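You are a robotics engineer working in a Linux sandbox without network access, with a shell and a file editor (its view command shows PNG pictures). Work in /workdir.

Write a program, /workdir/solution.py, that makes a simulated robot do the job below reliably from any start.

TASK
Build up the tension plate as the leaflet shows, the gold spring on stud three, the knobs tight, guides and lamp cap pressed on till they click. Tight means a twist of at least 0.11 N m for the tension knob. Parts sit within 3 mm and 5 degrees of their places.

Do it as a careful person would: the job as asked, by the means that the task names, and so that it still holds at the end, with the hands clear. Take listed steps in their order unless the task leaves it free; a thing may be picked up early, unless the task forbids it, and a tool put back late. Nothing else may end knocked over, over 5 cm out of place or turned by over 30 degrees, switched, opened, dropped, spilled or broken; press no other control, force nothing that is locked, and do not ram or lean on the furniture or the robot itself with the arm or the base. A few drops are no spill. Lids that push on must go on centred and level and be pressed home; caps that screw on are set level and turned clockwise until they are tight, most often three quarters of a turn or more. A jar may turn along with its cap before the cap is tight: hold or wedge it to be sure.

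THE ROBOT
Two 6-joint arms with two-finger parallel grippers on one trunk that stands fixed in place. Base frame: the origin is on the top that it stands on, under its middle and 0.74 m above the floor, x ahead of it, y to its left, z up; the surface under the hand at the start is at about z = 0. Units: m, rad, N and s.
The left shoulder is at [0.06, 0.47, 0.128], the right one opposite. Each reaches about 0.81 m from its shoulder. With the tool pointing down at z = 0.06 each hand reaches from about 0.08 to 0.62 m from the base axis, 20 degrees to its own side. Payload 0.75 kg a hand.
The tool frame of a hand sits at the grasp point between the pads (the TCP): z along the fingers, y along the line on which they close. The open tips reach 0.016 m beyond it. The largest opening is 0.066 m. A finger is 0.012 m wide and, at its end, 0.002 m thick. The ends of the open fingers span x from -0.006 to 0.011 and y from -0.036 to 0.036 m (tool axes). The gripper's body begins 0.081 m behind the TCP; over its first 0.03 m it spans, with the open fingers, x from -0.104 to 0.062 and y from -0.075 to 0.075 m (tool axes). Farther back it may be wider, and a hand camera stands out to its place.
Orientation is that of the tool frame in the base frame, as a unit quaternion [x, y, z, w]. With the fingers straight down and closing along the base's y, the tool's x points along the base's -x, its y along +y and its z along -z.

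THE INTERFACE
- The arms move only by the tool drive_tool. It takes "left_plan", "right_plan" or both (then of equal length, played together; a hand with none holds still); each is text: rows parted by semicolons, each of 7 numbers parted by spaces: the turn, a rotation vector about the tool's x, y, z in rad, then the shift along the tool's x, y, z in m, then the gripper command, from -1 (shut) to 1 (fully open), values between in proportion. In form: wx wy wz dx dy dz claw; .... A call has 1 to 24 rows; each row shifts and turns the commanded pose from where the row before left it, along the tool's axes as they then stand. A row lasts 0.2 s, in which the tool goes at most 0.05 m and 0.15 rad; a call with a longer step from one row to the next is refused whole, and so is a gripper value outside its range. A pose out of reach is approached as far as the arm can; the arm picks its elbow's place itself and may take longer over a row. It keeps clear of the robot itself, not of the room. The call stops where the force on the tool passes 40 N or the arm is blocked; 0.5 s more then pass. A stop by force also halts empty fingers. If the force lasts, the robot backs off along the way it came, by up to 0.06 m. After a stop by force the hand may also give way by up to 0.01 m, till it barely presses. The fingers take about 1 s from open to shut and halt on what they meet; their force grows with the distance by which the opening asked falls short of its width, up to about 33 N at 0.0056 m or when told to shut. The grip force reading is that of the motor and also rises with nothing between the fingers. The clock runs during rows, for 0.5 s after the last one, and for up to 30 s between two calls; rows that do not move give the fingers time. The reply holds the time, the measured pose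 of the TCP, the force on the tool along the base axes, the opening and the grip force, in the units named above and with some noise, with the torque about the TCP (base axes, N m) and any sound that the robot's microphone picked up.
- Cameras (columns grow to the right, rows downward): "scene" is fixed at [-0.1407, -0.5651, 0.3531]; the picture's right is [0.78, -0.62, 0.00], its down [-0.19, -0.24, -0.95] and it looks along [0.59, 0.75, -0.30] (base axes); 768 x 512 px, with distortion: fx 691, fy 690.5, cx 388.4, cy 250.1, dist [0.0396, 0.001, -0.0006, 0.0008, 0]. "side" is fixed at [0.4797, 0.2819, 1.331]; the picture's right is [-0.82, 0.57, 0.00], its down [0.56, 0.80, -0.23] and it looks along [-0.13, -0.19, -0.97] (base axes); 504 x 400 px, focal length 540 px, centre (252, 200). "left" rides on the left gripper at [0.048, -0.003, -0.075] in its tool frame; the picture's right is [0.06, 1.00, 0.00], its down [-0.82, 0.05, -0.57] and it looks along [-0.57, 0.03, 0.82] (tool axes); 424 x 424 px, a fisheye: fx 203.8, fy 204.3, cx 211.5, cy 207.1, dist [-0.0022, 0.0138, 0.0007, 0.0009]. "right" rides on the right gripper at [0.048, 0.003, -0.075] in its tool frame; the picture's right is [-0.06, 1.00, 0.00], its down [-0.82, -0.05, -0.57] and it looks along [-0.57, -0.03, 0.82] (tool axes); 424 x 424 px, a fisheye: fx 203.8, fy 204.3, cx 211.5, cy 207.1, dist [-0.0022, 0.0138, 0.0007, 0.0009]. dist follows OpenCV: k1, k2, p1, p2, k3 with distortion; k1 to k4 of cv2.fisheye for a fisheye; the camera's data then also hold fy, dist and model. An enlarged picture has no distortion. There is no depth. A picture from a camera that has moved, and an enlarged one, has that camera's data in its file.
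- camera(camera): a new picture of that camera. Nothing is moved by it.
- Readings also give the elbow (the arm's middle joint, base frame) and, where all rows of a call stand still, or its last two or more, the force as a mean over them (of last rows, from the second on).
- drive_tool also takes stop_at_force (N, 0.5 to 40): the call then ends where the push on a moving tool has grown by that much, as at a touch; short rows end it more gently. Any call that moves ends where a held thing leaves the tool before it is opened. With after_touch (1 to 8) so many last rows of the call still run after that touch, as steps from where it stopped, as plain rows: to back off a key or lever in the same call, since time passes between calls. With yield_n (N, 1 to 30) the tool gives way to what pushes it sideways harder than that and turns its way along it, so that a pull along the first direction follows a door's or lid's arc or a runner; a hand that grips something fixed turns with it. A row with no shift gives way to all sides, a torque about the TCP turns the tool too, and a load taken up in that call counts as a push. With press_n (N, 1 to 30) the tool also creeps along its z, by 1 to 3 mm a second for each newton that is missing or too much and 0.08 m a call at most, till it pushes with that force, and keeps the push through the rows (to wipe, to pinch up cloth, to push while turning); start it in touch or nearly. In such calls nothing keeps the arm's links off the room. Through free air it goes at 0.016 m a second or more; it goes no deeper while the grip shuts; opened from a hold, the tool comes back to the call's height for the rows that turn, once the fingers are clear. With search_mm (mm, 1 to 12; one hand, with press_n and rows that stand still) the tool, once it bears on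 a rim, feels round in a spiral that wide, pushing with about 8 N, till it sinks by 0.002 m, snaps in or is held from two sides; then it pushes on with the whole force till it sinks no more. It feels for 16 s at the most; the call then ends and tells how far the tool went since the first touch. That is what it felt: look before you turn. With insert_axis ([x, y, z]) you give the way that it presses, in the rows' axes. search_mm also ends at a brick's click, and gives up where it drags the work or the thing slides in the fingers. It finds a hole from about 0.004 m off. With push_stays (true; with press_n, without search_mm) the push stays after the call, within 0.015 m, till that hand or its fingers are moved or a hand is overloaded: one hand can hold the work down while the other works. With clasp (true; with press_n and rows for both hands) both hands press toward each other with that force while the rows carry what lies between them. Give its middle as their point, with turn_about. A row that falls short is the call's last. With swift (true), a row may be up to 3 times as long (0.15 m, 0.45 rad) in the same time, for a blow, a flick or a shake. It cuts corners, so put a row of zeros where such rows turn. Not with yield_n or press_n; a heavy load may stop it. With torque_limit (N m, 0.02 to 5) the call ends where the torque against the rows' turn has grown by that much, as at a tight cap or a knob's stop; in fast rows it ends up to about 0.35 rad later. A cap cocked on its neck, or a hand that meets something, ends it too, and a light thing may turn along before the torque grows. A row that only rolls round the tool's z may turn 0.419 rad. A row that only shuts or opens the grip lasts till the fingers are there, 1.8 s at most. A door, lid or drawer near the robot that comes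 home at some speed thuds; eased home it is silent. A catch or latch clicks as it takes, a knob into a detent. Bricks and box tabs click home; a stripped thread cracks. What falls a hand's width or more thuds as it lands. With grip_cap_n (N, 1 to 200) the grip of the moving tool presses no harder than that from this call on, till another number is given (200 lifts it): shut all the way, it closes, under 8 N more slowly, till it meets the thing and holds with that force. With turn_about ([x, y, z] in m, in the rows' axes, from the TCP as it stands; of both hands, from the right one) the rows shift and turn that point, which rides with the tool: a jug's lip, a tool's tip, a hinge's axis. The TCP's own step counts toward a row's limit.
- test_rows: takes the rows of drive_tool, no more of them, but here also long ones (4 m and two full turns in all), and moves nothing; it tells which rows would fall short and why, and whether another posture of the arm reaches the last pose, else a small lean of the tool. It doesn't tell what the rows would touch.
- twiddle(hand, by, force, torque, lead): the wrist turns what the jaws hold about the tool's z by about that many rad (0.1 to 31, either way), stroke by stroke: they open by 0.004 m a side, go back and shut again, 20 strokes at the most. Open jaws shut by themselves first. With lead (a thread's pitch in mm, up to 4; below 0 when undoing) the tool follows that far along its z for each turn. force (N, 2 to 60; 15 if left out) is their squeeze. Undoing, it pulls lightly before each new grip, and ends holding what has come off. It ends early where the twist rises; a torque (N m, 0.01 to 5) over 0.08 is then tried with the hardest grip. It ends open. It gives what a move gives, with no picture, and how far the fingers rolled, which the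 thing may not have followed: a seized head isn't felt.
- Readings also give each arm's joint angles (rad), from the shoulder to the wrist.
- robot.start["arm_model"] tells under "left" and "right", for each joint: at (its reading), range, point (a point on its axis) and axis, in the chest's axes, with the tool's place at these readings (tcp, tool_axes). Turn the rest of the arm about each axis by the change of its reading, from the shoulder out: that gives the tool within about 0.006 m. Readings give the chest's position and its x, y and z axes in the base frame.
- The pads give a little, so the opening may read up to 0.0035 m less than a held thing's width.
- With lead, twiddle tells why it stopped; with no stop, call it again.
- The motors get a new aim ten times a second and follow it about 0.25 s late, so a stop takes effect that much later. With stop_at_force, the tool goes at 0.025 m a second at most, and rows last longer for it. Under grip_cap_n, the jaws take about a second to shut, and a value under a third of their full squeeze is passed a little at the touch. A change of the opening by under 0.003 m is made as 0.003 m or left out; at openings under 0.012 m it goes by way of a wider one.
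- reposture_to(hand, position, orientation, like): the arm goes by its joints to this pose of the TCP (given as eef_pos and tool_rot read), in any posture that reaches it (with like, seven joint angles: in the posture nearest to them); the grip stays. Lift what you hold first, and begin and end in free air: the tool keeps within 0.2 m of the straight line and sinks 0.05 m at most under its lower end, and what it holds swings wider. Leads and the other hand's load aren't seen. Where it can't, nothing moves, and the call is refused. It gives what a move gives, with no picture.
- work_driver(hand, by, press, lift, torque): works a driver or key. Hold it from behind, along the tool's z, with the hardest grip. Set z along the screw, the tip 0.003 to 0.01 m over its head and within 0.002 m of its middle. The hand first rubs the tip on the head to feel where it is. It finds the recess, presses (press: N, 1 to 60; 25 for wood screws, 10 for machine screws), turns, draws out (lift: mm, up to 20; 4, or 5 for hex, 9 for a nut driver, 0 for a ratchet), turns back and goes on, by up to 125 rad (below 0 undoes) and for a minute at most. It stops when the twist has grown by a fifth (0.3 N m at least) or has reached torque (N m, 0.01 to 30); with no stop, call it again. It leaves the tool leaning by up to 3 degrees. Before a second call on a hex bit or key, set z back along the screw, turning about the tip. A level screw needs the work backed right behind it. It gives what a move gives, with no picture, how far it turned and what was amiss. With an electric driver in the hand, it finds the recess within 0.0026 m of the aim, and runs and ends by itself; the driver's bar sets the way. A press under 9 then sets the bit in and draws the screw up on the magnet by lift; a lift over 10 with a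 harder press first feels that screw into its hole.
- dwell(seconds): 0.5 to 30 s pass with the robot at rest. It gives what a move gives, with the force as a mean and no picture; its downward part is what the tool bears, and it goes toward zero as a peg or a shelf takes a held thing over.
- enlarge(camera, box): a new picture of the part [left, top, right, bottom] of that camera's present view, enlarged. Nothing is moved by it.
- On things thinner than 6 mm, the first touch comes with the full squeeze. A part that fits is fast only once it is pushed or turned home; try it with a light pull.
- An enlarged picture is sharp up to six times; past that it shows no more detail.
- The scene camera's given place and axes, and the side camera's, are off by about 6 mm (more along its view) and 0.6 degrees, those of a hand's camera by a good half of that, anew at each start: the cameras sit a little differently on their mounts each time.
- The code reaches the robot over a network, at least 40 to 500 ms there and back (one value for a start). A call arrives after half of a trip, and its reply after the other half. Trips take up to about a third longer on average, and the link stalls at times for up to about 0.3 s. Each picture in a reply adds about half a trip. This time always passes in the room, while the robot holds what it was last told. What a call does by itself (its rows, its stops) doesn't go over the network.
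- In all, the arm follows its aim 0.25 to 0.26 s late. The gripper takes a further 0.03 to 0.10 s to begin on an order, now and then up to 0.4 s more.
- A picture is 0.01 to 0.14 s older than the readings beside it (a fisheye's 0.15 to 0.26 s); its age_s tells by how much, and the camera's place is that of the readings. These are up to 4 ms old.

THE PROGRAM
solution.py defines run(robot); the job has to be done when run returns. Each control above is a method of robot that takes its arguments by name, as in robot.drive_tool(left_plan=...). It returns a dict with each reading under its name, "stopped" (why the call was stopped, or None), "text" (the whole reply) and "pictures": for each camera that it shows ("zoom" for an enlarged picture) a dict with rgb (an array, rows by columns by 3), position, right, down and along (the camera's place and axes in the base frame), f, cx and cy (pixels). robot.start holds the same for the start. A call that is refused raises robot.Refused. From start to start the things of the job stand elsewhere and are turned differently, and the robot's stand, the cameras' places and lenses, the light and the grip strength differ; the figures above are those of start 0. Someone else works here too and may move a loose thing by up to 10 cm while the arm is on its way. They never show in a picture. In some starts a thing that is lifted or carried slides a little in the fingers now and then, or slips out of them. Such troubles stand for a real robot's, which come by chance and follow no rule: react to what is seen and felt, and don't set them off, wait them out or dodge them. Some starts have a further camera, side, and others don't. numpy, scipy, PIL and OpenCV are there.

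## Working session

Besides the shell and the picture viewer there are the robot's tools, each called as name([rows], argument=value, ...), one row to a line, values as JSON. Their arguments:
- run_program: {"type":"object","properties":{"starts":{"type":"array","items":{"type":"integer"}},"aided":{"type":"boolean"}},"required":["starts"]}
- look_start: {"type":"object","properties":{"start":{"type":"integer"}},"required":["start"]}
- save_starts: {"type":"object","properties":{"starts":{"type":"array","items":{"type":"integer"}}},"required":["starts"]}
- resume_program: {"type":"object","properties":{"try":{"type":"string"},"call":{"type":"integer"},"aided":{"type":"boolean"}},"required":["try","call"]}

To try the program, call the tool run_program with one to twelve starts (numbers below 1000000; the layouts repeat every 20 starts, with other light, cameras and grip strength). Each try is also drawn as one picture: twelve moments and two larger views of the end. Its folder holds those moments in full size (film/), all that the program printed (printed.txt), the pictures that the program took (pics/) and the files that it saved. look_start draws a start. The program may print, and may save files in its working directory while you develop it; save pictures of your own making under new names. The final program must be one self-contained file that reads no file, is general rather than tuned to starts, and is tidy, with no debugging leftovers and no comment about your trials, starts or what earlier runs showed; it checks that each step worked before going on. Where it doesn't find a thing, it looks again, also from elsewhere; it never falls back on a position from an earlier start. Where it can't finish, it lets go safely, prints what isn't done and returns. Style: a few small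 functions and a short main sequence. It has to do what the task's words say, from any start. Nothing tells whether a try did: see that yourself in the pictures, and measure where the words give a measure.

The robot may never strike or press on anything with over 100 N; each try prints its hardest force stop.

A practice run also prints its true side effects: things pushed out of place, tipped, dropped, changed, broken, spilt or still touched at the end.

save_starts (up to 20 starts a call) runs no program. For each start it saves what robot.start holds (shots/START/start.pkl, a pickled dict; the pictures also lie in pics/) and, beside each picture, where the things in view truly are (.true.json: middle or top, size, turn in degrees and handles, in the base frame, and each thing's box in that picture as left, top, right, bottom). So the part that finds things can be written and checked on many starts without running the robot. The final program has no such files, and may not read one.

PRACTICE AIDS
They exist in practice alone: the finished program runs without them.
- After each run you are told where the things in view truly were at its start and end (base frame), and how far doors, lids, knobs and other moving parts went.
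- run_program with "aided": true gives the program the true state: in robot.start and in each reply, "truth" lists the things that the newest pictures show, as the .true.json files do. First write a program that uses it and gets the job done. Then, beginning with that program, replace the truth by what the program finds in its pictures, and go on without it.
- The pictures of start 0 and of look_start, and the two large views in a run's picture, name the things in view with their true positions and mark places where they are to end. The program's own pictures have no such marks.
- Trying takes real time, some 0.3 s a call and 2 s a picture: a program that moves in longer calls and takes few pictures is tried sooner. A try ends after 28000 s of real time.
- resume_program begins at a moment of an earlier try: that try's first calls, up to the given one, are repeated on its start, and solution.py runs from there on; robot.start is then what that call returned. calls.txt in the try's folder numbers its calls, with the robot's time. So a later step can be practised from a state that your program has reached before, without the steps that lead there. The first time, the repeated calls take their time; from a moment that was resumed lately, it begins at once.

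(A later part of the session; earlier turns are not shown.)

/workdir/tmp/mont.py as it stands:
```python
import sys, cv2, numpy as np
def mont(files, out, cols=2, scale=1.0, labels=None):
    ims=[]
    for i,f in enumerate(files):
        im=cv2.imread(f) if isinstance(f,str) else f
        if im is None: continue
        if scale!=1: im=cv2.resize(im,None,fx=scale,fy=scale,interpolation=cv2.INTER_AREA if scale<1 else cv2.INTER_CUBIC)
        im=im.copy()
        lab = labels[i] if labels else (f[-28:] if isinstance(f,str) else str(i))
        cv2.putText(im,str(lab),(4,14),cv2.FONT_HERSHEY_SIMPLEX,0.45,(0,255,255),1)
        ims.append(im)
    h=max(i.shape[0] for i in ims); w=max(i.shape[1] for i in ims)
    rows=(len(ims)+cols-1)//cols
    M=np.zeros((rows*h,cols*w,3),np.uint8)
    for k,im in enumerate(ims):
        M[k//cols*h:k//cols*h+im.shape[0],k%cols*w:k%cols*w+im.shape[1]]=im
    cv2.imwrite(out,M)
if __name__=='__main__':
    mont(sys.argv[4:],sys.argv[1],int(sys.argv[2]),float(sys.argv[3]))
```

View /workdir/tmp/a.png

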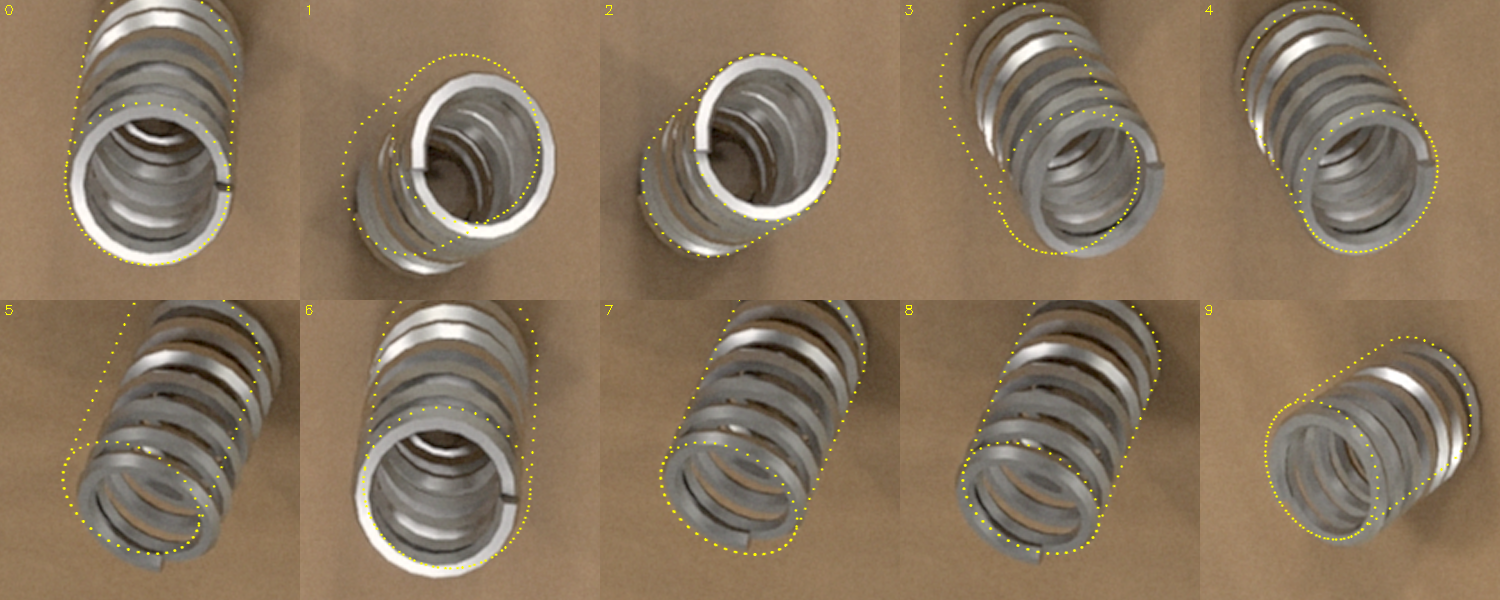

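```bash
cd /workdir; ls; ls dev tmp runs; wc -l dev/*.py; cat build.sh; cat dev/a_geom.py dev/b_arm.py
```

```text
__pycache__
build.sh
dev
pics
runs
shots
solution.py
start0
tmp
dev:
a_geom.py
b_arm.py
c_fit.py
d_calib.py
e_parts.py
exp1.py
exp2.py
exp3.py
exp4.py
exp5.py
exp6.py
exp7.py
exp8.py
kin0.py
kin1.py
vis0.py
vis1.py
x_dbg.py
y_exp.py

runs:
002_start2
003_start2
004_start0
005_start0
006_start0
007_start0
008_start1
008_start13
008_start2
008_start6
009_start6
010_start6
011_start14
011_start15
011_start6
012_start6
013_start0
013_start19
013_start8
014_start19
015_start19
016_start19
017_start19
018_start19

tmp:
Ts.pkl
a.png
an1.py
an2.py
an3.py
an4.py
an5.py
an6.py
an7.py
an8.py
an9.py
b.png
c1.png
c1.py
c1.txt
c13.png
c2.png
c2.py
c6.png
calib.pkl
f1.py
f2.py
j1.py
j2.py
lib.py
mont.py
p1.py
p2.py
p3.py
p4.py
p5.py
p6.py
p7.py
plot.py
r1.py
r2.py
t1.py
t2.py
t3.py
t4.py
t5.py
t6.py
t7.py
t8.py
t9.py
top.png
   94 dev/a_geom.py
  285 dev/b_arm.py
  127 dev/c_fit.py
  104 dev/d_calib.py
  184 dev/e_parts.py
   11 dev/exp1.py
   37 dev/exp2.py
   13 dev/exp3.py
   27 dev/exp4.py
   65 dev/exp5.py
   43 dev/exp6.py
   11 dev/exp7.py
   22 dev/exp8.py
   61 dev/kin0.py
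  107 dev/kin1.py
   16 dev/vis0.py
   59 dev/vis1.py
   42 dev/x_dbg.py
   16 dev/y_exp.py
 1324 total
#!/bin/bash
cat dev/[a-h]_*.py dev/x_dbg.py "$@" > solution.py && python3 -m py_compile solution.py
from itertools import product

import cv2
import numpy as np
from scipy.spatial.transform import Rotation

UP = np.array([0., 0., 1.])
DOWN = np.diag([-1., 1., -1.])      # tool axes with the fingers straight down
GRIP = np.array([.0034, 0., .016])  # middle of the fingertips in the tool frame
YAWS = np.arange(-12, 12) * np.pi / 12


# ---------------------------------------------------------------- geometry

def frame(R=None, p=(0, 0, 0)):
    T = np.eye(4)
    if R is not None:
        T[:3, :3] = R
    T[:3, 3] = p
    return T


def rot(v):
    return cv2.Rodrigues(np.asarray(v, float))[0]


def rotvec(R):
    return Rotation.from_matrix(R).as_rotvec()


def inv(T):
    return frame(T[:3, :3].T, -T[:3, :3].T @ T[:3, 3])


def carry(T, points):
    return np.asarray(points) @ T[:3, :3].T + T[:3, 3]


def nudge(T, x):
    """T shifted by x[:3] and turned by x[3:] in its own axes."""
    return T @ frame(rot(x[3:6]), x[:3])


def gap(A, B):
    """The nudge that takes A to B."""
    D = inv(A) @ B
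    return np.r_[D[:3, 3], rotvec(D[:3, :3])]


def raised(T, height):
    return frame(p=UP * height) @ T


def turned(T, v, about):
    """T turned by the base-frame rotation vector v about a base-frame point."""
    R = rot(v)
    return frame(R, about - R @ about) @ T


def unit(v):
    return v / (np.linalg.norm(v, axis=-1, keepdims=True) + 1e-12)


def angle(a, b):
    return np.arctan2(np.linalg.norm(np.cross(a, b)), np.dot(a, b))


def flat_distance(a, b):
    return np.linalg.norm((np.asarray(a) - b)[..., :2], axis=-1)


def hanging(p, yaw=0., pitch=0.):
    """Tool pose with the fingers down at p."""
    return frame(rot(UP * yaw) @ DOWN @ rot([0, pitch, 0]), p)


def cube(middle, half):
    return middle + half * np.array(list(product((-1, 1), repeat=3)))


def spread(shift, turn):
    """Covariance of a pose that is uncertain by these shifts and turns."""
    return np.diag(np.r_[np.ones(3) * shift, np.ones(3) * turn] ** 2)


def solve(residual, x, steps=4):
    """Gauss-Newton on a vector of residuals; returns x and its information matrix."""
    for _ in range(steps):
        r = residual(x)
        J = np.array([(residual(x + 1e-6 * e) - r) / 1e-6 for e in np.eye(len(x))]).T
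        x = x - np.linalg.solve(J.T @ J, J.T @ r)
    return x, J.T @ J


# ---------------------------------------------------------------- pictures

class View:
    """One picture of a hand camera, with the joint readings it was taken at."""

    def __init__(self, arm, picture):
        self.arm, self.lens = arm, picture
        self.rgb = cv2.GaussianBlur(picture['rgb'].astype(np.float32), (0, 0), .6)
        self.read = arm.ik(camera_pose(picture) @ inv(arm.given_mount), arm.read)

    @property
    def tool(self):
        return self.arm.fk(self.read + self.arm.offset)

    @property
    def eye(self):
        return self.tool @ self.arm.mount

    def sample(self, uv, image=None):
        image = self.rgb if image is None else image
        at = np.asarray(uv, np.float32).reshape(-1, uv.shape[-2], 2)
        out = cv2.remap(image, at[..., 0], at[..., 1], cv2.INTER_CUBIC, borderMode=cv2.BORDER_REPLICATE)
        return out.reshape(uv.shape[:-1] + image.shape[2:])

    def shows(self, P):
        uv = project(self.lens, P)
        size = np.array(self.rgb.shape[1::-1])
        return np.all((uv > 4) & (uv < size - 5), axis=-1) & (unit(P)[..., 2] > .5)

    def plan(self, T, xs, ys):
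        """The picture spread on the xy plane of the base-frame pose T, and where it is valid."""
        X, Y = np.meshgrid(xs, ys)
        P = carry(inv(self.eye) @ T, np.dstack([X, Y, 0 * X]))
        return self.sample(project(self.lens, P)), self.shows(P)


def camera_pose(picture):
    axes = np.array([picture['right'], picture['down'], picture['along']]).T
    return frame(Rotation.from_matrix(axes).as_matrix(), picture['position'])


def project(lens, P):
    """Pixels of camera-frame points."""
    centre = [lens['cx'], lens['cy']]
    if lens.get('model') != 'fisheye':
        return P[..., :2] / np.maximum(P[..., 2:], 1e-6) * lens['f'] + centre
    r = np.linalg.norm(P[..., :2], axis=-1, keepdims=True) + 1e-12
    t = np.arctan2(r, P[..., 2:])
    t = t * (1 + sum(k * t ** (2 * i + 2) for i, k in enumerate(lens['dist'])))
    return P[..., :2] / r * t * [lens['f'], lens['fy']] + centre


# ---------------------------------------------------------------- arms

JOINTS = [0, 1, 3, 4, 5, 6]
SLACK = np.array([4, 10, 5, 4, 3, 5]) * 1e-3  # how far friction lets each joint trail its command
STRETCH = .599                                 # longest distance from shoulder to wrist
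HAND = .2                                      # from wrist to TCP
SAFE = .125                                    # TCP height at which a held part clears the work
BODY = np.array([[x, y, z] for x, y in [(-.104, -.03), (-.104, .03), (.062, -.03), (.062, .03), (-.03, -.075),
                                        (-.03, .075), (.03, -.075), (.03, .075)] for z in (-.081, -.14)])


def room_around(T):
    """How far the gripper's body stays from the leaflets, the trunk and the things on the bench."""
    P = carry(T, BODY)
    return min((.53 + .25 * P[:, 2] - P[:, 0]).min(), flat_distance(P, 0).min() - .06, P[:, 2].min() - .05)


class Arm:
    """An arm, moved in true poses: its readings corrected by the calibrated joint offsets."""

    def __init__(self, robot, side):
        self.robot, self.side, self.sign = robot, side, 1 if side == 'left' else -1
        model, chest = robot.start['arm_model'][side], np.array(robot.start['chest position'])
        self.home = np.array(model['at'])[JOINTS]
        self.points = np.array(model['point'])[JOINTS] + chest
        self.axes = unit(np.array(model['axis'])[JOINTS])
        self.limits = np.array(model['range'])[JOINTS]
        axes = Rotation.from_matrix(np.array(model['tool_axes']).T).as_matrix()
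        self.home_tool = frame(axes, model['tcp'] + chest)
        self.shoulder = self.points[1]
        self.lens = robot.start['pictures'][side]
        self.given_mount = self.mount = inv(self.home_tool) @ camera_pose(self.lens)
        self.offset, self.lead, self.claw = np.zeros(6), np.zeros(6), 1.
        self.load = None
        self.note(robot.start)

    def fk(self, q, jacobian=False):
        T, axes, points = np.eye(4), [], []
        for axis, point, turn in zip(self.axes, self.points, q - self.home):
            axes.append(T[:3, :3] @ axis)
            points.append(carry(T, point))
            R = rot(axis * turn)
            T = T @ frame(R, point - R @ point)
        T = T @ self.home_tool
        if not jacobian:
            return T
        return T, np.vstack([np.cross(axes, T[:3, 3] - points).T, np.transpose(axes)])

    def ik(self, T, q):
        for _ in range(60):
            F, J = self.fk(q, True)
            miss = np.r_[T[:3, 3] - F[:3, 3], rotvec(T[:3, :3] @ F[:3, :3].T)]
            if np.abs(miss).max() < 1e-6:
                break
            step = np.linalg.solve(J.T @ J + 1e-7 * np.eye(6), J.T @ miss)
            q = q + step * min(1, .3 / np.abs(step).max())
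        return q

    def wrist(self, T):
        return T[:3, 3] - HAND * T[:3, 2] - self.shoulder

    def leaned(self, T, reach=STRETCH, about=GRIP):
        """T, leaned about one of its points just so far that the wrist is within reach of the shoulder."""
        tips = carry(T, about)
        for _ in range(200):
            if np.linalg.norm(self.wrist(T)) <= reach:
                break
            T = turned(T, .004 * unit(np.cross(T[:3, 2], tips - self.shoulder)), tips)
        return T

    def posture(self, T):
        """The elbow-up joint angles for T, or None if it is out of reach."""
        w = self.wrist(T)
        if np.linalg.norm(w) > STRETCH + 1e-4:
            return None
        q = np.array([np.arctan2(w[1], w[0]) * self.axes[0][2], .3, 1.3, 0, 1.4, 0])
        F, J = self.fk(q, True)
        forearm, pitch = J[3:, 3], J[3:, 4]
        q[3] = np.arctan2(T[:3, 2] @ np.cross(forearm, np.cross(pitch, forearm)), T[:3, 2] @ np.cross(pitch, forearm))
        q[4] = angle(forearm, T[:3, 2])
        F, J = self.fk(q, True)
        x = F[:3, :3].T @ T[:3, 0]
        q[5] = np.arctan2(x[1], x[0]) * np.sign(J[3:, 5] @ F[:3, 2])
        q = self.ik(T, q)
        q[5] = (q[5] + np.pi) % (2 * np.pi) - np.pi
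        read = q - self.offset
        inside = np.all((read > self.limits[:, 0] + .08) & (read < self.limits[:, 1] - .08))
        return q if inside and q[4] > .25 and np.abs(gap(self.fk(q), T)).max() < 1e-4 else None

    def strain(self, T):
        """How hard the pose is for this arm: 0 is easy, and it is infinite out of reach or too near the room."""
        stretch = np.linalg.norm(self.wrist(T))
        return np.inf if stretch > .588 or room_around(T) < 0 else max(stretch - .54, 0) / .01

    def best(self, options):
        """The (cost, pose) among the options that costs least with its strain, or (inf, None)."""
        for cost, T in sorted(((cost + self.strain(T), T) for cost, T in options), key=lambda option: option[0]):
            if cost < np.inf and self.posture(T) is not None:
                return cost, T
        return np.inf, None

    def note(self, reply):
        self.reply = reply
        T = frame(Rotation.from_quat(self.reading('tool_rot')).as_matrix(), self.reading('eef_pos'))
        self.read = self.ik(T, np.array(self.reading('joint angles'))[JOINTS])

    def reading(self, name):
        return self.reply[f'{self.side}_{name}']

    @property
    def q(self):
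        return self.read + self.offset

    @property
    def pose(self):
        return self.fk(self.q)

    def drive(self, rows, hold=0, **options):
        """Play rows of (turn, shift) and then stand still for `hold` rows."""
        rows = list(rows) + [np.zeros(6)] * hold
        plan = ';'.join(' '.join(f'{x:.4f}' for x in (*row, self.claw)) for row in rows)
        self.note(self.robot.drive_tool(**{f'{self.side}_plan': plan}, **options))
        return self.reply['stopped']

    def follow(self, path, **options):
        """Go through a list of postures, leading each joint by its friction."""
        for first in range(0, len(path), 22):
            command, last, lead, rows = self.fk(self.read + self.lead), self.read, self.lead.copy(), []
            for q in path[first:first + 22]:
                q = q - self.offset
                lead += np.clip(4 * np.abs(q - last) / SLACK, 0, 1) * (.9 * SLACK * np.sign(q - last) - lead)
                step, last = gap(command, self.fk(q + lead)), q
                step = np.round(step / max(1, np.linalg.norm(step[:3]) / .049, np.linalg.norm(step[3:]) / .148), 4)
                command = nudge(command, step)
                rows.append(np.roll(step, 3))
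            stopped = self.drive(rows, hold=2 * (first + 22 >= len(path)), **options)
            self.lead = np.clip(last + lead - self.read, -SLACK, SLACK) * (not stopped)
            if stopped:
                return stopped

    def line(self, start, goal):
        """Postures that take the TCP straight from one posture to another."""
        a, b = self.fk(start)[:3, 3], self.fk(goal)[:3, 3]
        turn = np.abs(goal - start)
        n = int(max(np.linalg.norm(b - a) / .03, turn.sum() / .17, turn.max() / .09)) + 1
        path = []
        for t in np.arange(1, n) / n:
            q = start + (goal - start) * t
            path.append(self.ik(self.leaned(frame(self.fk(q)[:3, :3], a + (b - a) * t)), q))
        return path + [goal]

    def path(self, *poses):
        """Postures that lead through the poses on straight lines."""
        path = [self.q]
        for T in poses:
            q = self.posture(self.leaned(T))
            if q is None:
                raise Trouble(f'a pose is out of the {self.side} arm\'s reach')
            path += self.line(path[-1], q)
        return path[1:]

    def move(self, *poses):
        self.must(self.follow(self.path(*poses)))

    def travel(self, T):
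        """Go to T by way of a height that clears everything on the bench."""
        here = self.pose
        ends = [raised(P, max(SAFE - P[2, 3], 0)) for P in (here, T)]
        path = self.path(*ends, T)
        if min(room_around(self.fk(q)) for q in path) < min(0, room_around(here), room_around(T)) - .002:
            inner = [frame(P[:3, :3], np.clip(P[:3, 3], [.23, -1, .17], [.4, 1, 1])) for P in ends]
            path = self.path(ends[0], *inner, ends[1], T)
        self.must(self.follow(path))

    def must(self, stopped):
        if stopped:
            raise Trouble(f'the {self.side} arm was {stopped}')

    def shift(self, by, rows=1, hold=1, **options):
        """Move the TCP by a small base-frame vector without any commanded turn."""
        _, true = self.fk(self.q, True)
        T, read = self.fk(self.read, True)
        turn = np.linalg.solve(np.vstack([true[:3], read[3:]]), np.r_[by, 0, 0, 0])
        step = T[:3, :3].T @ read[:3] @ turn
        aim = self.read + self.lead + turn
        steps = np.diff(np.round(np.outer(np.arange(rows + 1) / rows, step), 4), axis=0)
        stopped = self.drive([np.r_[0, 0, 0, s] for s in steps], hold, **options)
        self.lead = np.clip(aim - self.read, -SLACK, SLACK) * (not stopped)
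        return stopped

    def close_in(self, point, goal, gaps, way=-UP, **options):
        """Bring a point of the tool frame along `way` to each of these gaps (mm) from the goal, steering as it goes."""
        for left in gaps:
            miss = goal - carry(self.pose, point)
            ahead = max(miss @ way - left / 1000, 0)
            aside = miss - way * (miss @ way)
            if ahead > .0006 or np.linalg.norm(aside) > .0007:
                stopped = self.shift(way * ahead + .7 * aside, rows=2, **options)
                if stopped:
                    return stopped

    def roll(self, by, step=.4, **options):
        rows = int(abs(by) / step) + 1
        return self.drive([np.r_[0, 0, by / rows, 0, 0, 0]] * rows, hold=2, **options)

    def withdraw(self, by):
        """Leave along a base-frame vector, slowly at first."""
        self.move(*(frame(p=by * t) @ self.pose for t in (.04, .08, .14, .22, .35, .6, 1)))

    def set_jaws(self, opening, force=200):
        self.claw = float(np.clip(opening / .033 - 1, -1, 1))
        self.drive([], hold=7, grip_cap_n=force)
        return self.reading('opening')

    def park(self):
        rest = hanging([.3, .45 * self.sign, .26])
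        if np.linalg.norm(gap(self.pose, rest)[:3]) > .03:
            self.travel(rest)

    def look(self, points=None, margin=6):
        """A picture: the whole view, or enlarged on these base-frame points."""
        if points is None:
            return View(self, self.robot.camera(camera=self.side)['pictures'][self.side])
        uv = project(self.lens, carry(inv(self.pose @ self.mount), points))
        middle, half = (uv.min(0) + uv.max(0)) / 2, max(np.ptp(uv, axis=0).max() / 2 + margin, 30)
        box = np.clip([*(middle - half), *(middle + half)], 0, 424)
        return View(self, self.robot.enlarge(camera=self.side, box=box.tolist())['pictures']['zoom'])


class Trouble(Exception):
    """A step did not go as planned."""
```

```bash
cd /workdir; cat dev/c_fit.py dev/d_calib.py
```

```text
# ---------------------------------------------------------------- fitting shapes to pictures

def edge_normals(view, T, points, tangents):
    uv = project(view.lens, carry(T, points))
    along = unit(project(view.lens, carry(T, points + 1e-5 * tangents)) - uv)
    return uv, np.c_[-along[:, 1], along[:, 0]]


def fit_edges(view, T, edges, strength, doubt, windows, swell=.1):
    """Refine the camera-frame pose T of a shape on the edges seen near its outline.

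    edges(T) gives outline points and tangents, strength(inner, outer) rates a colour step, doubt is the
    covariance of T and swell how many pixels too large or small the shape may look. Returns the pose,
    its covariance and, for each outline point, whether an edge lies on it."""
    start, x, prior = T, np.zeros(7), np.linalg.cholesky(np.linalg.inv(doubt)).T
    for window in windows:
        points, tangents = edges(T)
        uv, normals = edge_normals(view, T, points, tangents)
        s = np.arange(-window - 2, window + 2.01, .5)
        colours = view.sample(uv[:, None] + (s[None, :, None] + x[6]) * normals[:, None])
        rating = strength(colours[:, :-4], colours[:, 4:])
        best = np.clip((rating * (1 - .3 * (s[2:-2] / window) ** 2)).argmax(1), 1, len(s) - 6)
        a, m, c = (rating[np.arange(len(best)), best + k] for k in (-1, 0, 1))
        reach = x[6] + s[best + 2] + .25 * np.clip((a - c) / np.minimum(a - 2 * m + c, -1e-6), -2, 2)
        found = (m > 1) & (m >= np.maximum(a, c)) & view.shows(carry(T, points))
        seen = uv + normals * reach[:, None]

        def miss(x):
            return ((project(view.lens, carry(nudge(start, x), points)) - seen) * normals).sum(1) + x[6]

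        for scale in (window / 2, window / 4, window / 6, window / 6):
            weight = found / np.sqrt(1 + (miss(x) / scale) ** 2) / (window / 3)
            x, information = solve(lambda x: np.r_[miss(x) * weight, prior @ x[:6], x[6] / swell], x, 1)
        T = nudge(start, x)
    return T, np.linalg.inv(information)[:6, :6], found & (np.abs(miss(x)) < windows[-1] / 3)


def finger_edges(opening):
    """The end and the far edge of both pads, in the tool frame."""
    points, tangents, t = [], [], np.linspace(.15, .85, 14)[:, None]
    for side in (-1, 1):
        y = side * (opening / 2 - .0001)
        corners = np.array([[.0083, y, .016], [-.0015, y, .016], [-.0049, y + side * .0009, .006]])
        for a, b in zip(corners, corners[1:]):
            points.append(a + (b - a) * t)
            tangents.append(np.tile(side * (b - a), (len(t), 1)))
    return np.vstack(points), unit(np.vstack(tangents))


def finger_step(inner, outer):
    return np.log((outer.max(-1) + 10) / (inner.max(-1) + 10)) / .15


def measure_mount(arm):
    """Find where the hand's camera truly sits from the fingertips it sees."""
    points, tangents = finger_edges(arm.reading('opening'))
    view, T = arm.look(carry(arm.pose, points), 20), inv(arm.given_mount)
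    normals = 4 * edge_normals(view, T, points, tangents)[1]
    shifts = np.mgrid[-10:11, -10:11, -14:15:2].reshape(3, -1).T * .001
    uv = project(view.lens, carry(T, points) + shifts[:, None])
    score = np.clip(finger_step(view.sample(uv - normals), view.sample(uv + normals)), 0, 5).mean(1)
    T = frame(p=shifts[score.argmax()]) @ T
    T, _, on = fit_edges(view, T, lambda _: (points, tangents), finger_step, spread(.005, 1e-5), (6, 4, 2, 2))
    if on.reshape(4, -1).mean(1).min() > .6:
        arm.mount = inv(T)
        return True
    return False


# ---------------------------------------------------------------- the plate

PLATE_TOP, PLATE_HALF, PLATE_WALL = .030, np.array([.115, .06]), .022
STUDS = np.array([[-.078, .018, 0], [-.012, .018, 0], [.054, .018, 0]])
HOLES = np.array([[-.078, -.036, 0], [-.012, -.036, 0], [.054, -.036, 0]])
LAMP = np.array([.096, -.032, 0])
STUD_HEIGHT = .042


def plate_outline():
    corners = np.array([[-1, -1, 0], [1, -1, 0], [1, 1, 0], [-1, 1, 0], [-1, -1, 0]]) * [*PLATE_HALF, 0]
    points, tangents = [], []
    for a, b in zip(corners, corners[1:]):
        steps = np.arange(.005, np.linalg.norm(b - a) - .004, .003)[:, None]
        points.append(a + unit(b - a) * steps)
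        tangents.append(np.tile(unit(b - a), (len(steps), 1)))
    return np.vstack(points), np.vstack(tangents)


RIM, RIM_ALONG = plate_outline()


def plate_step(inner, outer):
    pale = (inner[..., 2] > .66 * inner[..., 0]) & (inner[..., 2] > 60)
    return (inner[..., 2] - outer[..., 2]) / 8 * (pale & (outer.max(-1) > .3 * inner.max(-1)))


def search_plate(view, centre, span, yaws):
    """The best score and place for a pale rectangle of the plate's size on darker wood."""
    grid = np.arange(-span - .15, span + .15, .003)
    rgb, valid = view.plan(frame(p=[*centre[:2], PLATE_TOP]), grid, grid)
    pale = np.clip((rgb[..., 2] / (rgb[..., 0] + 1) - .7) / .08, -1, 1) * (valid & (rgb.max(2) > 55))
    X, Y = np.meshgrid(*[np.arange(-47, 48) * .003] * 2)
    best = (-1, 0, 0, 0)
    for yaw in yaws:
        out = np.maximum(np.abs(X * np.cos(yaw) + Y * np.sin(yaw)) - PLATE_HALF[0],
                         np.abs(Y * np.cos(yaw) - X * np.sin(yaw)) - PLATE_HALF[1])
        inner, outer = (out < 0) * (1 + 2. * (out > -.012)), (out > 0) & (out < .014)
        pattern = (.6 * inner / inner.sum() - .4 * outer / outer.sum()).astype(np.float32)
        _, score, _, (i, j) = cv2.minMaxLoc(cv2.matchTemplate(pale.astype(np.float32), pattern, cv2.TM_CCORR))
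        best = max(best, (score, centre[0] + grid[i + 47], centre[1] + grid[j + 47], yaw))
    return best[0], frame(rot(UP * best[3]), [best[1], best[2], PLATE_TOP])


def fit_plate(view, plate, doubt=spread((.02, .02, .01), .07), windows=(12, 12, 8, 5, 3, 2, 1.5, 1.5)):
    """The plate's camera-frame pose, its covariance and the share of each side that was seen."""
    T, doubt, on = fit_edges(view, inv(view.eye) @ plate, lambda _: (RIM, RIM_ALONG), plate_step, doubt, windows)
    sides = [on[RIM_ALONG @ d > .5].mean() for d in ([1, 0, 0], [0, 1, 0], [-1, 0, 0], [0, -1, 0])]
    return T, doubt, np.array(sides)


def right_way_round(view, T):
    """T or its half turn, whichever has the dark holes and lamp stub where they belong."""
    marks = np.vstack([HOLES, LAMP, LAMP + UP * .005])
    options = [T, T @ frame(rot(UP * np.pi))]
    return min(options, key=lambda T: view.sample(project(view.lens, carry(T, marks))).mean())


# ---------------------------------------------------------------- calibration

STATIONS = [(.27, .45), (.41, .45), (.41, .26), (.27, .26), (.27, .07), (.39, .08)]


def sweep(arm):
    """Pictures of this arm's half of the bench."""
    views = []
    for x, y in STATIONS:
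        arm.travel(hanging([x, y * arm.sign, .21], pitch=-.2))
        views.append(arm.look())
    return views


def viewpoints(arm, plate):
    """Postures from which the arm's camera sees the whole plate past its fingers."""
    rng, found = np.random.default_rng(0), []
    for _ in range(30000):
        lean = np.r_[rng.normal(0, .35, 2), 0]
        p = plate[:3, 3] * [1, 1, 0] + rng.uniform([-.2, -.3, .14], [.1, .3, .26])
        T = turned(hanging(p, rng.uniform(-np.pi, np.pi)), lean, p)
        P = carry(inv(T @ arm.mount) @ plate, RIM[::8])
        u, v = (project(arm.lens, P) - [arm.lens['cx'], arm.lens['cy']]).T
        clear = (np.hypot(u, v) < 185) & ((v < -42) | (np.abs(u) < 45))
        if carry(T, BODY)[:, 2].min() > .125 and clear.mean() > .9 and np.linalg.norm(lean) < .7 and P[:, 2].mean() < .33 and room_around(T) > .035:
            q = arm.posture(T)
            if q is not None and np.linalg.norm(arm.wrist(T)) < .59:
                found.append(q)
            if len(found) == 60:
                break
    return found


class Calibration:
    """Joint offsets and camera mounts of both arms and the plate's pose, fitted to views of the plate."""
    ARM = np.array([.05] * 6 + [.0004, .0004, .001] + [.007] * 3)
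    SPREAD = np.r_[ARM, ARM, .05, .05, .002, .01, .01, .3]

    def __init__(self, arms, plate):
        self.arms, self.first_plate, self.plate = arms, plate, plate
        self.mounts = [arm.mount for arm in arms]
        self.x, self.information, self.sights = np.zeros(30), np.diag(self.SPREAD ** -2.), []

    def parts(self, x, arm):
        k = self.arms.index(arm)
        mount = nudge(frame(p=GRIP), x[12 * k + 6:12 * k + 12]) @ frame(p=-GRIP) @ self.mounts[k]
        return x[12 * k:12 * k + 6], mount, nudge(self.first_plate, x[24:])

    def predict(self, x, arm, read):
        offset, mount, plate = self.parts(x, arm)
        return inv(arm.fk(read + offset) @ mount) @ plate

    def doubt(self, arm, read):
        """Covariance of the plate's pose as this arm would see it."""
        T = self.predict(self.x, arm, read)
        J = np.array([gap(T, self.predict(self.x + 1e-6 * e, arm, read)) / 1e-6 for e in np.eye(30)]).T
        return J @ np.linalg.solve(self.information, J.T)

    def misses(self, x):
        return [weight @ gap(T, self.predict(x, arm, read)) for arm, read, T, weight in self.sights]

    def add(self, view):
        """Take in a view if it shows all four sides of the plate."""
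        yaw = np.arctan2(self.plate[1, 0], self.plate[0, 0])
        _, guess = search_plate(view, self.plate[:3, 3], .06, yaw + np.arange(-.2, .21, .04))
        for start in (self.plate, guess):
            T, doubt, sides = fit_plate(view, start)
            if sides.min() > .4 and sides.mean() > .7:
                break
        else:
            return False
        noise = .5 * doubt + spread(.0002, .001)
        self.sights.append((view.arm, view.read, T, np.linalg.cholesky(np.linalg.inv(noise)).T))
        view.arm.white = np.median(view.sample(project(view.lens, carry(T, .9 * RIM))), axis=0)
        trust = np.ones(len(self.sights))
        for _ in range(3):
            self.x, self.information = solve(
                lambda x: np.r_[(np.array(self.misses(x)) * trust[:, None]).ravel(), x / self.SPREAD], self.x, 1)
            trust = 1 / np.sqrt(1 + np.square(self.misses(self.x)).sum(1) / 30)
        for arm in self.arms:
            arm.offset, arm.mount, self.plate = self.parts(self.x, arm)
        return True

    def extend(self, arm, count=8):
        """Look at the plate from the postures in which the arm is known least."""
        options, noise = viewpoints(arm, self.plate), spread(.0003, .002)
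        while count and options:
            gain = [np.linalg.slogdet(self.doubt(arm, q - arm.offset) + noise)[1] for q in options]
            arm.travel(arm.fk(options.pop(int(np.argmax(gain)))))
            count -= self.add(arm.look(carry(self.plate, RIM), 25))
        if count:
            raise Trouble('the plate could not be seen well enough to calibrate')


def find_plate(views):
    """The plate's pose from the view that shows it best, or None."""
    found = [(*search_plate(v, [.33, .05], .36, np.arange(0, np.pi, .06)), v) for v in views]
    for score, plate, view in sorted(found, key=lambda f: -f[0]):
        T, _, sides = fit_plate(view, plate)
        if score > .35 and sides.min() > .3:
            P = view.eye @ right_way_round(view, T)
            return frame(rot(UP * np.arctan2(P[1, 0], P[0, 0])), [P[0, 3], P[1, 3], PLATE_TOP])
```

```bash
cd /workdir; cat dev/e_parts.py dev/x_dbg.py; cat tmp/lib.py
```

```text
# ---------------------------------------------------------------- the parts

class Kind:
    """A round part. Its outline and the circles on its top and bottom are given as (radius, height) in mm from the
    end that goes down; hold is the height at which the fingertips take it."""

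    def __init__(self, name, colour, outline, top, bottom, hold):
        self.name, self.colour, self.hold = name, colour, hold / 1000
        self.rings = [(r / 1000, h / 1000, side) for side, rings in ((1, top), (-1, bottom)) for r, h in rings]
        self.outline = np.array([(0, outline[0][1]), *outline, (0, outline[-1][1])]) / 1000
        self.radius, self.height = self.outline.max(0)
        self.middle = UP * self.height / 2

    def edges(self, eye):
        """Points and tangents of the edges that are seen from `eye`, all in the part's own frame."""
        points, tangents = self.silhouette(eye)
        for r, h, side in self.rings:
            if angle(eye - UP * h, UP * side) < 1:
                a = np.linspace(0, 2 * np.pi, int(r * 5000) + 12, endpoint=False)
                points = np.vstack([points, np.c_[r * np.cos(a), r * np.sin(a), h + 0 * a]])
                tangents = np.vstack([tangents, np.c_[-np.sin(a), np.cos(a), 0 * a]])
        return points, tangents

    def silhouette(self, eye):
        (r, h), rho, phi = self.outline.T, np.hypot(*eye[:2]), np.arctan2(eye[1], eye[0])
        nr, nh = unit(np.c_[np.diff(h), -np.diff(r)]).T
        rows = []
        for k in range(1, len(r) - 1):
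            a = np.linspace(0, 2 * np.pi, int(r[k] * 7000), endpoint=False)
            facing = [nr[j] * (rho * np.cos(a) - r[k]) + nh[j] * (eye[2] - h[k]) for j in (k - 1, k)]
            rows += [(r[k], h[k], b, nr[k - 1] + nr[k], nh[k - 1] + nh[k], -np.sin(phi + b), np.cos(phi + b), 0)
                     for b in a[facing[0] * facing[1] < 0]]
            graze = (r[k] - nh[k] * (eye[2] - h[k]) / nr[k]) / rho if abs(nr[k]) > .01 else 2
            if abs(graze) < 1:
                n = int(np.hypot(r[k + 1] - r[k], h[k + 1] - h[k]) * 1000 * min(1, 1.5 * rho / np.linalg.norm(eye)))
                rows += [(r[k] + (r[k + 1] - r[k]) * t, h[k] + (h[k + 1] - h[k]) * t, b, nr[k], nh[k],
                          -nh[k] * np.cos(phi + b), -nh[k] * np.sin(phi + b), nr[k])
                         for t in (np.arange(n) + .5) / max(n, 1) for b in (np.arccos(graze), -np.arccos(graze))]
        rows = np.array(rows)
        c, s = np.cos(phi + rows[:, 2]), np.sin(phi + rows[:, 2])
        points, tangents = np.c_[rows[:, 0] * c, rows[:, 0] * s, rows[:, 1]], rows[:, 5:]
        rays = unit(points - eye)
        out = unit(np.cross(rays, tangents))
        side = np.sign((out * np.c_[rows[:, 3] * c, rows[:, 3] * s, rows[:, 4]]).sum(1))[:, None]
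        beside = (points + .0002 * out * side)[:, None] + rays[:, None] * np.arange(-.03, .03, .0005)[:, None]
        free = ~(np.hypot(beside[..., 0], beside[..., 1]) < np.interp(beside[..., 2], h[1:-1], r[1:-1], 0, 0)).any(1)
        return points[free], (tangents * side)[free]


WASHER = Kind('felt washer', 'red', [(13, 0), (13, 4)], [(13, 4)], [], -1.5)
DISC = Kind('tension disc', 'blue', [(16, 0), (16, .6), (13, 4), (16, 7.4), (16, 8)], [(16, 8)], [(16, 0)], -1)
SEAT = Kind('spring seat', 'neutral', [(13, 0), (13, 8)], [(13, 8), (3.3, 2.1)], [(13, 0), (3.6, 0)], 0)
SPRING = Kind('silver spring', 'neutral', [(5.95, .7), (5.95, 17.3)], [(5.95, 17.3)], [(5.95, .7)], 8.5)
GOLD = Kind('gold spring', 'gold', [(5.95, .7), (5.95, 17.3)], [(5.95, 17.3)], [(5.95, .7)], 8.5)
KNOB = Kind('tension knob', 'neutral', [(12, 0), (12, 15.5), (10.1, 18.5)], [(10.1, 18.5)], [(12, 0), (3.6, 0)], 5)
GUIDE = Kind('thread guide', 'neutral', [(2, 0), (2.7, 1), (2.7, 10), (6.5, 10.01), (6.5, 14), (4.9, 16), (6.5, 18),
                                         (6.5, 26.1), (5.7, 26.9)], [], [], 19)
CAP = Kind('lamp cap', 'green', [(9.5, 0), (9.5, 9), (8.75, 13.8), (6.1, 17.1), (3.1, 19.2)], [(8.75, 13.8)],
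           [(9.5, 0), (6.5, 0)], 4)
EITHER_WAY_UP = (WASHER, DISC, SPRING, GOLD)


def tones(view, rgb):
    """Log colour ratios red/green and green/blue and the log brightness, all relative to the plate's."""
    L = np.log(np.maximum(rgb, 0) / view.arm.white + .02)
    return L[..., 0] - L[..., 1], L[..., 1] - L[..., 2], L.mean(-1)


def colour_masks(a, b):
    masks = {'red': (a > .65) & (b < .25), 'blue': b < -.35, 'green': (a < -.35) & (b > .15),
             'gold': (b > .7) & (a < .55) & (a > 0)}
    wood = cv2.medianBlur(np.clip((a + b) * 400, 70, 200).astype(np.uint8), 61) / 400
    tinted = cv2.dilate((masks['blue'] | masks['green']).astype(np.uint8), np.ones((9, 9)))
    masks['neutral'] = (a + b < .42 * wood) & (tinted == 0)
    return masks


def name_blob(colour, width, length, shade):
    """The kind of part that a blob of this colour, size (mm) and brightness against its ground is."""
    if colour == 'neutral':
        if shade < -.27 and width > 16:
            return KNOB
        if width > 21:
            return SEAT
        return GUIDE if shade > .12 and length > 22 else SPRING
    kind = {'red': WASHER, 'blue': DISC, 'green': CAP, 'gold': GOLD}[colour]
    return kind if length > 1400 * kind.radius else None


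def spot_parts(view, around=None, reach=.26):
    """Small things that stand out from the wood, as (kind, place, slant of the view on it)."""
    eye, grid = view.eye[:3, 3], np.arange(-reach, reach, .001)
    plane = frame(p=[*(eye if around is None else around)[:2], .02])
    rgb, valid = view.plan(plane, grid, grid)
    a, b, light = tones(view, rgb)
    found = []
    for colour, mask in colour_masks(a, b).items():
        mask = cv2.morphologyEx((mask & valid).astype(np.uint8), cv2.MORPH_CLOSE, np.ones((3, 3)))
        for contour in cv2.findContours(mask, cv2.RETR_EXTERNAL, cv2.CHAIN_APPROX_NONE)[0]:
            (u, v), size, _ = cv2.minAreaRect(contour)
            if min(size) < 7 or max(size) > 44:
                continue
            blob = cv2.drawContours(np.zeros_like(mask), [cv2.convexHull(contour)], -1, 1, -1)
            ring = cv2.dilate(blob, np.ones((17, 17))) > cv2.dilate(blob, np.ones((7, 7)))
            warmth, ground = np.median((a + b)[blob > 0]), np.median((a + b)[ring])
            if valid[ring].mean() < .8 or not .12 < ground < .7 or abs(warmth - ground) < .17:
                continue
            kind = name_blob(colour, *sorted(size), np.median(light[blob > 0]) - np.median(light[ring]))
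            place = carry(plane, [grid[0] + u / 1000, grid[0] + v / 1000, 0])
            if kind:
                found.append((kind, place, angle(place - eye, -UP)))
    return found


def colour_step(inner, outer):
    """How clearly two colours differ; a mere shadow counts little."""
    d = np.log((np.maximum(outer, 0) + 12) / (np.maximum(inner, 0) + 12))
    light = d.mean(-1, keepdims=True)
    return np.sqrt(np.square(d - light).sum(-1) / .02 ** 2 + (light[..., 0] / .1) ** 2)


def pixels_per_mm(view, T):
    return view.lens['f'] / np.linalg.norm(T[:3, 3]) / 1000


def outline_scores(view, kind, pose, shifts):
    """How well edges support the part's outline when its pose is moved by each of these base-frame shifts."""
    T = inv(view.eye) @ pose
    points, tangents = (e[::2] for e in kind.edges(inv(T)[:3, 3]))
    step = edge_normals(view, T, points, tangents)[1] * max(1, .7 * pixels_per_mm(view, T))
    uv = project(view.lens, carry(T, points) + (shifts @ view.eye[:3, :3])[:, None])
    rating = colour_step(view.sample(uv - step), view.sample(uv + step))
    return (rating / (rating + 6)).mean(1)


def fit_part(views, kind, pose, doubt):
    """Refine a part's base-frame pose on each view in turn; also gives the share of its edges that was found."""
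    shares = []
    for view in views:
        T = inv(view.eye) @ pose
        scale = pixels_per_mm(view, T)
        T, doubt, on = fit_edges(view, T, lambda T: kind.edges(inv(T)[:3, 3]), colour_step, doubt,
                                 [max(1.5, mm * scale) for mm in (1.2, .8, .5, .4)], .08 * scale)
        pose, doubt = view.eye @ T, doubt + spread(.0005, .002)
        shares.append(on.mean())
    return pose, np.mean(shares)


def match_part(views, kind, poses, span, tilt=.02):
    """The best fit within `span` (along the base axes) of any of the poses, and the share of its edges found."""
    grid = [np.arange(-round(s / step), round(s / step) + 1) * step for s, step in zip(span, (.001, .001, .002))]
    shifts = np.array(list(product(*grid)))
    scores = np.array([sum(outline_scores(view, kind, pose, shifts) for view in views) for pose in poses])
    scores -= .03 * np.square(shifts / span).sum(1)
    fits = []
    for k in np.argsort(-scores.max(1))[:3]:
        lying = abs(poses[k][2, 2]) < .5 and len(poses) > 1
        doubt = spread(np.abs(poses[k][:3, :3].T) @ span / 2, (.2, .08, 1e-4) if lying else (tilt, tilt, 1e-4))
        fits.append(fit_part(views, kind, frame(p=shifts[scores[k].argmax()]) @ poses[k], doubt))
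    return max(fits, key=lambda fit: fit[1])


def resting(kind, place, axis):
    """The pose of a part with its middle at `place` and its upper end along `axis`."""
    side = unit(np.cross(UP, axis)) if abs(axis[2]) < .9 else np.array([0., 1., 0.])
    R = np.c_[np.cross(side, axis), side, axis]
    return frame(R, place - R @ kind.middle)


def attitudes(kind):
    """The directions in which the upper end of a loose part may point."""
    lying = [np.array([np.cos(yaw), np.sin(yaw), 0]) for yaw in YAWS]
    if kind in EITHER_WAY_UP:
        return [UP] + lying[:12] * (kind is not WASHER)
    return [UP] * (kind is not GUIDE) + [-UP] + lying


def crossing(views, places):
    """The point nearest to the lines of sight on these places."""
    eyes = [view.eye[:3, 3] for view in views]
    across = [np.eye(3) - np.outer(unit(p - eye), unit(p - eye)) for p, eye in zip(places, eyes)]
    return np.linalg.solve(sum(across), sum(A @ eye for A, eye in zip(across, eyes)))




# ---- development only
import pickle, time, os
np.set_printoptions(precision=2, suppress=True, linewidth=200)
class Counting:
    def __init__(s, robot): s._r = robot; s.start = robot.start; s.Refused = robot.Refused; s.n = 0; s.log = []
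    def __getattr__(s, name):
        if name.startswith('_'): raise AttributeError(name)
        f = getattr(s._r, name)
        def call(**kw):
            r = f(**kw); s.n += 1
            s.log.append((s.n, name, kw, {k: v for k, v in r.items() if k != 'pictures'}))
            return r
        return call
    def __getstate__(s): return {'n': s.n, 'start': s.start, 'log': []}
    def __setstate__(s, d): s.__dict__.update(d)
def _vget(s):
    d = dict(s.__dict__); d.pop('rgb'); return d
def _vset(s, d):
    s.__dict__.update(d); s.rgb = cv2.GaussianBlur(s.lens['rgb'].astype(np.float32), (0, 0), .6)
View.__getstate__ = _vget; View.__setstate__ = _vset
class _P(pickle.Pickler):
    def persistent_id(s, o):
        if isinstance(o, type) and o.__name__ in ('View', 'Arm', 'Calibration', 'Counting', 'Job', 'Kind', 'Thing'): return o.__name__
class _U(pickle.Unpickler):
    def persistent_load(s, n): return globals()[n]
def save(o, f):
    with open(f, 'wb') as h: _P(h).dump(o)
def load(f):
    with open(f, 'rb') as h: return _U(h).load()
def fix_white(D):
    for a in D['arms']:
        if hasattr(a,'white'): continue
        cs=[]
        for v in D['views']:
            if v.arm is not a: continue
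            r,ok=v.plan(D['cal'].plate,np.arange(-.1,.1,.005),np.arange(-.05,.05,.005)); ok&=r.max(2)>90
            if ok.sum()>100: cs.append(np.median(r[ok],0))
        a.white=np.median(cs,0)
def box(p,w): return p+np.array([[x,y,z] for x in(-w,w) for y in(-w,w) for z in(-w/2,w/2)])*[1,1,1]
def say(a,tag): print(tag,a.reply['t'],'tips',carry(a.pose,GRIP)*1e3,'F',a.reading('ft_force'),'open',a.reading('opening'),'grip',a.reading('grasp_force'),a.reply['stopped'],[l for l in a.reply['text'].split('\n') if not l.startswith(('left','right','chest','t:'))])
import sys,glob; sys.path+=['/workdir/tmp']
for _f in sorted(glob.glob('/workdir/dev/[a-h]_*.py'))+['/workdir/dev/x_dbg.py']: exec(compile(open(_f).read(),_f,'exec'))
from mont import mont
def bgr(v): return v.lens['rgb'][...,::-1].copy()
def dots(im,uv,c,r=1):
    for u in np.clip(uv,-999,1999): cv2.circle(im,(int(round(u[0]*8)),int(round(u[1]*8))),int(r*8),c,-1,cv2.LINE_AA,3)
def fix_white(D):
    for a in D['arms']:
        if hasattr(a,'white'): continue
        cs=[]
        for v in D['views']:
            if v.arm is not a: continue
            r,ok=v.plan(D['cal'].plate,np.arange(-.1,.1,.005),np.arange(-.05,.05,.005)); ok&=r.max(2)>90
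            if ok.sum()>100: cs.append(np.median(r[ok],0))
        a.white=np.median(cs,0)
```

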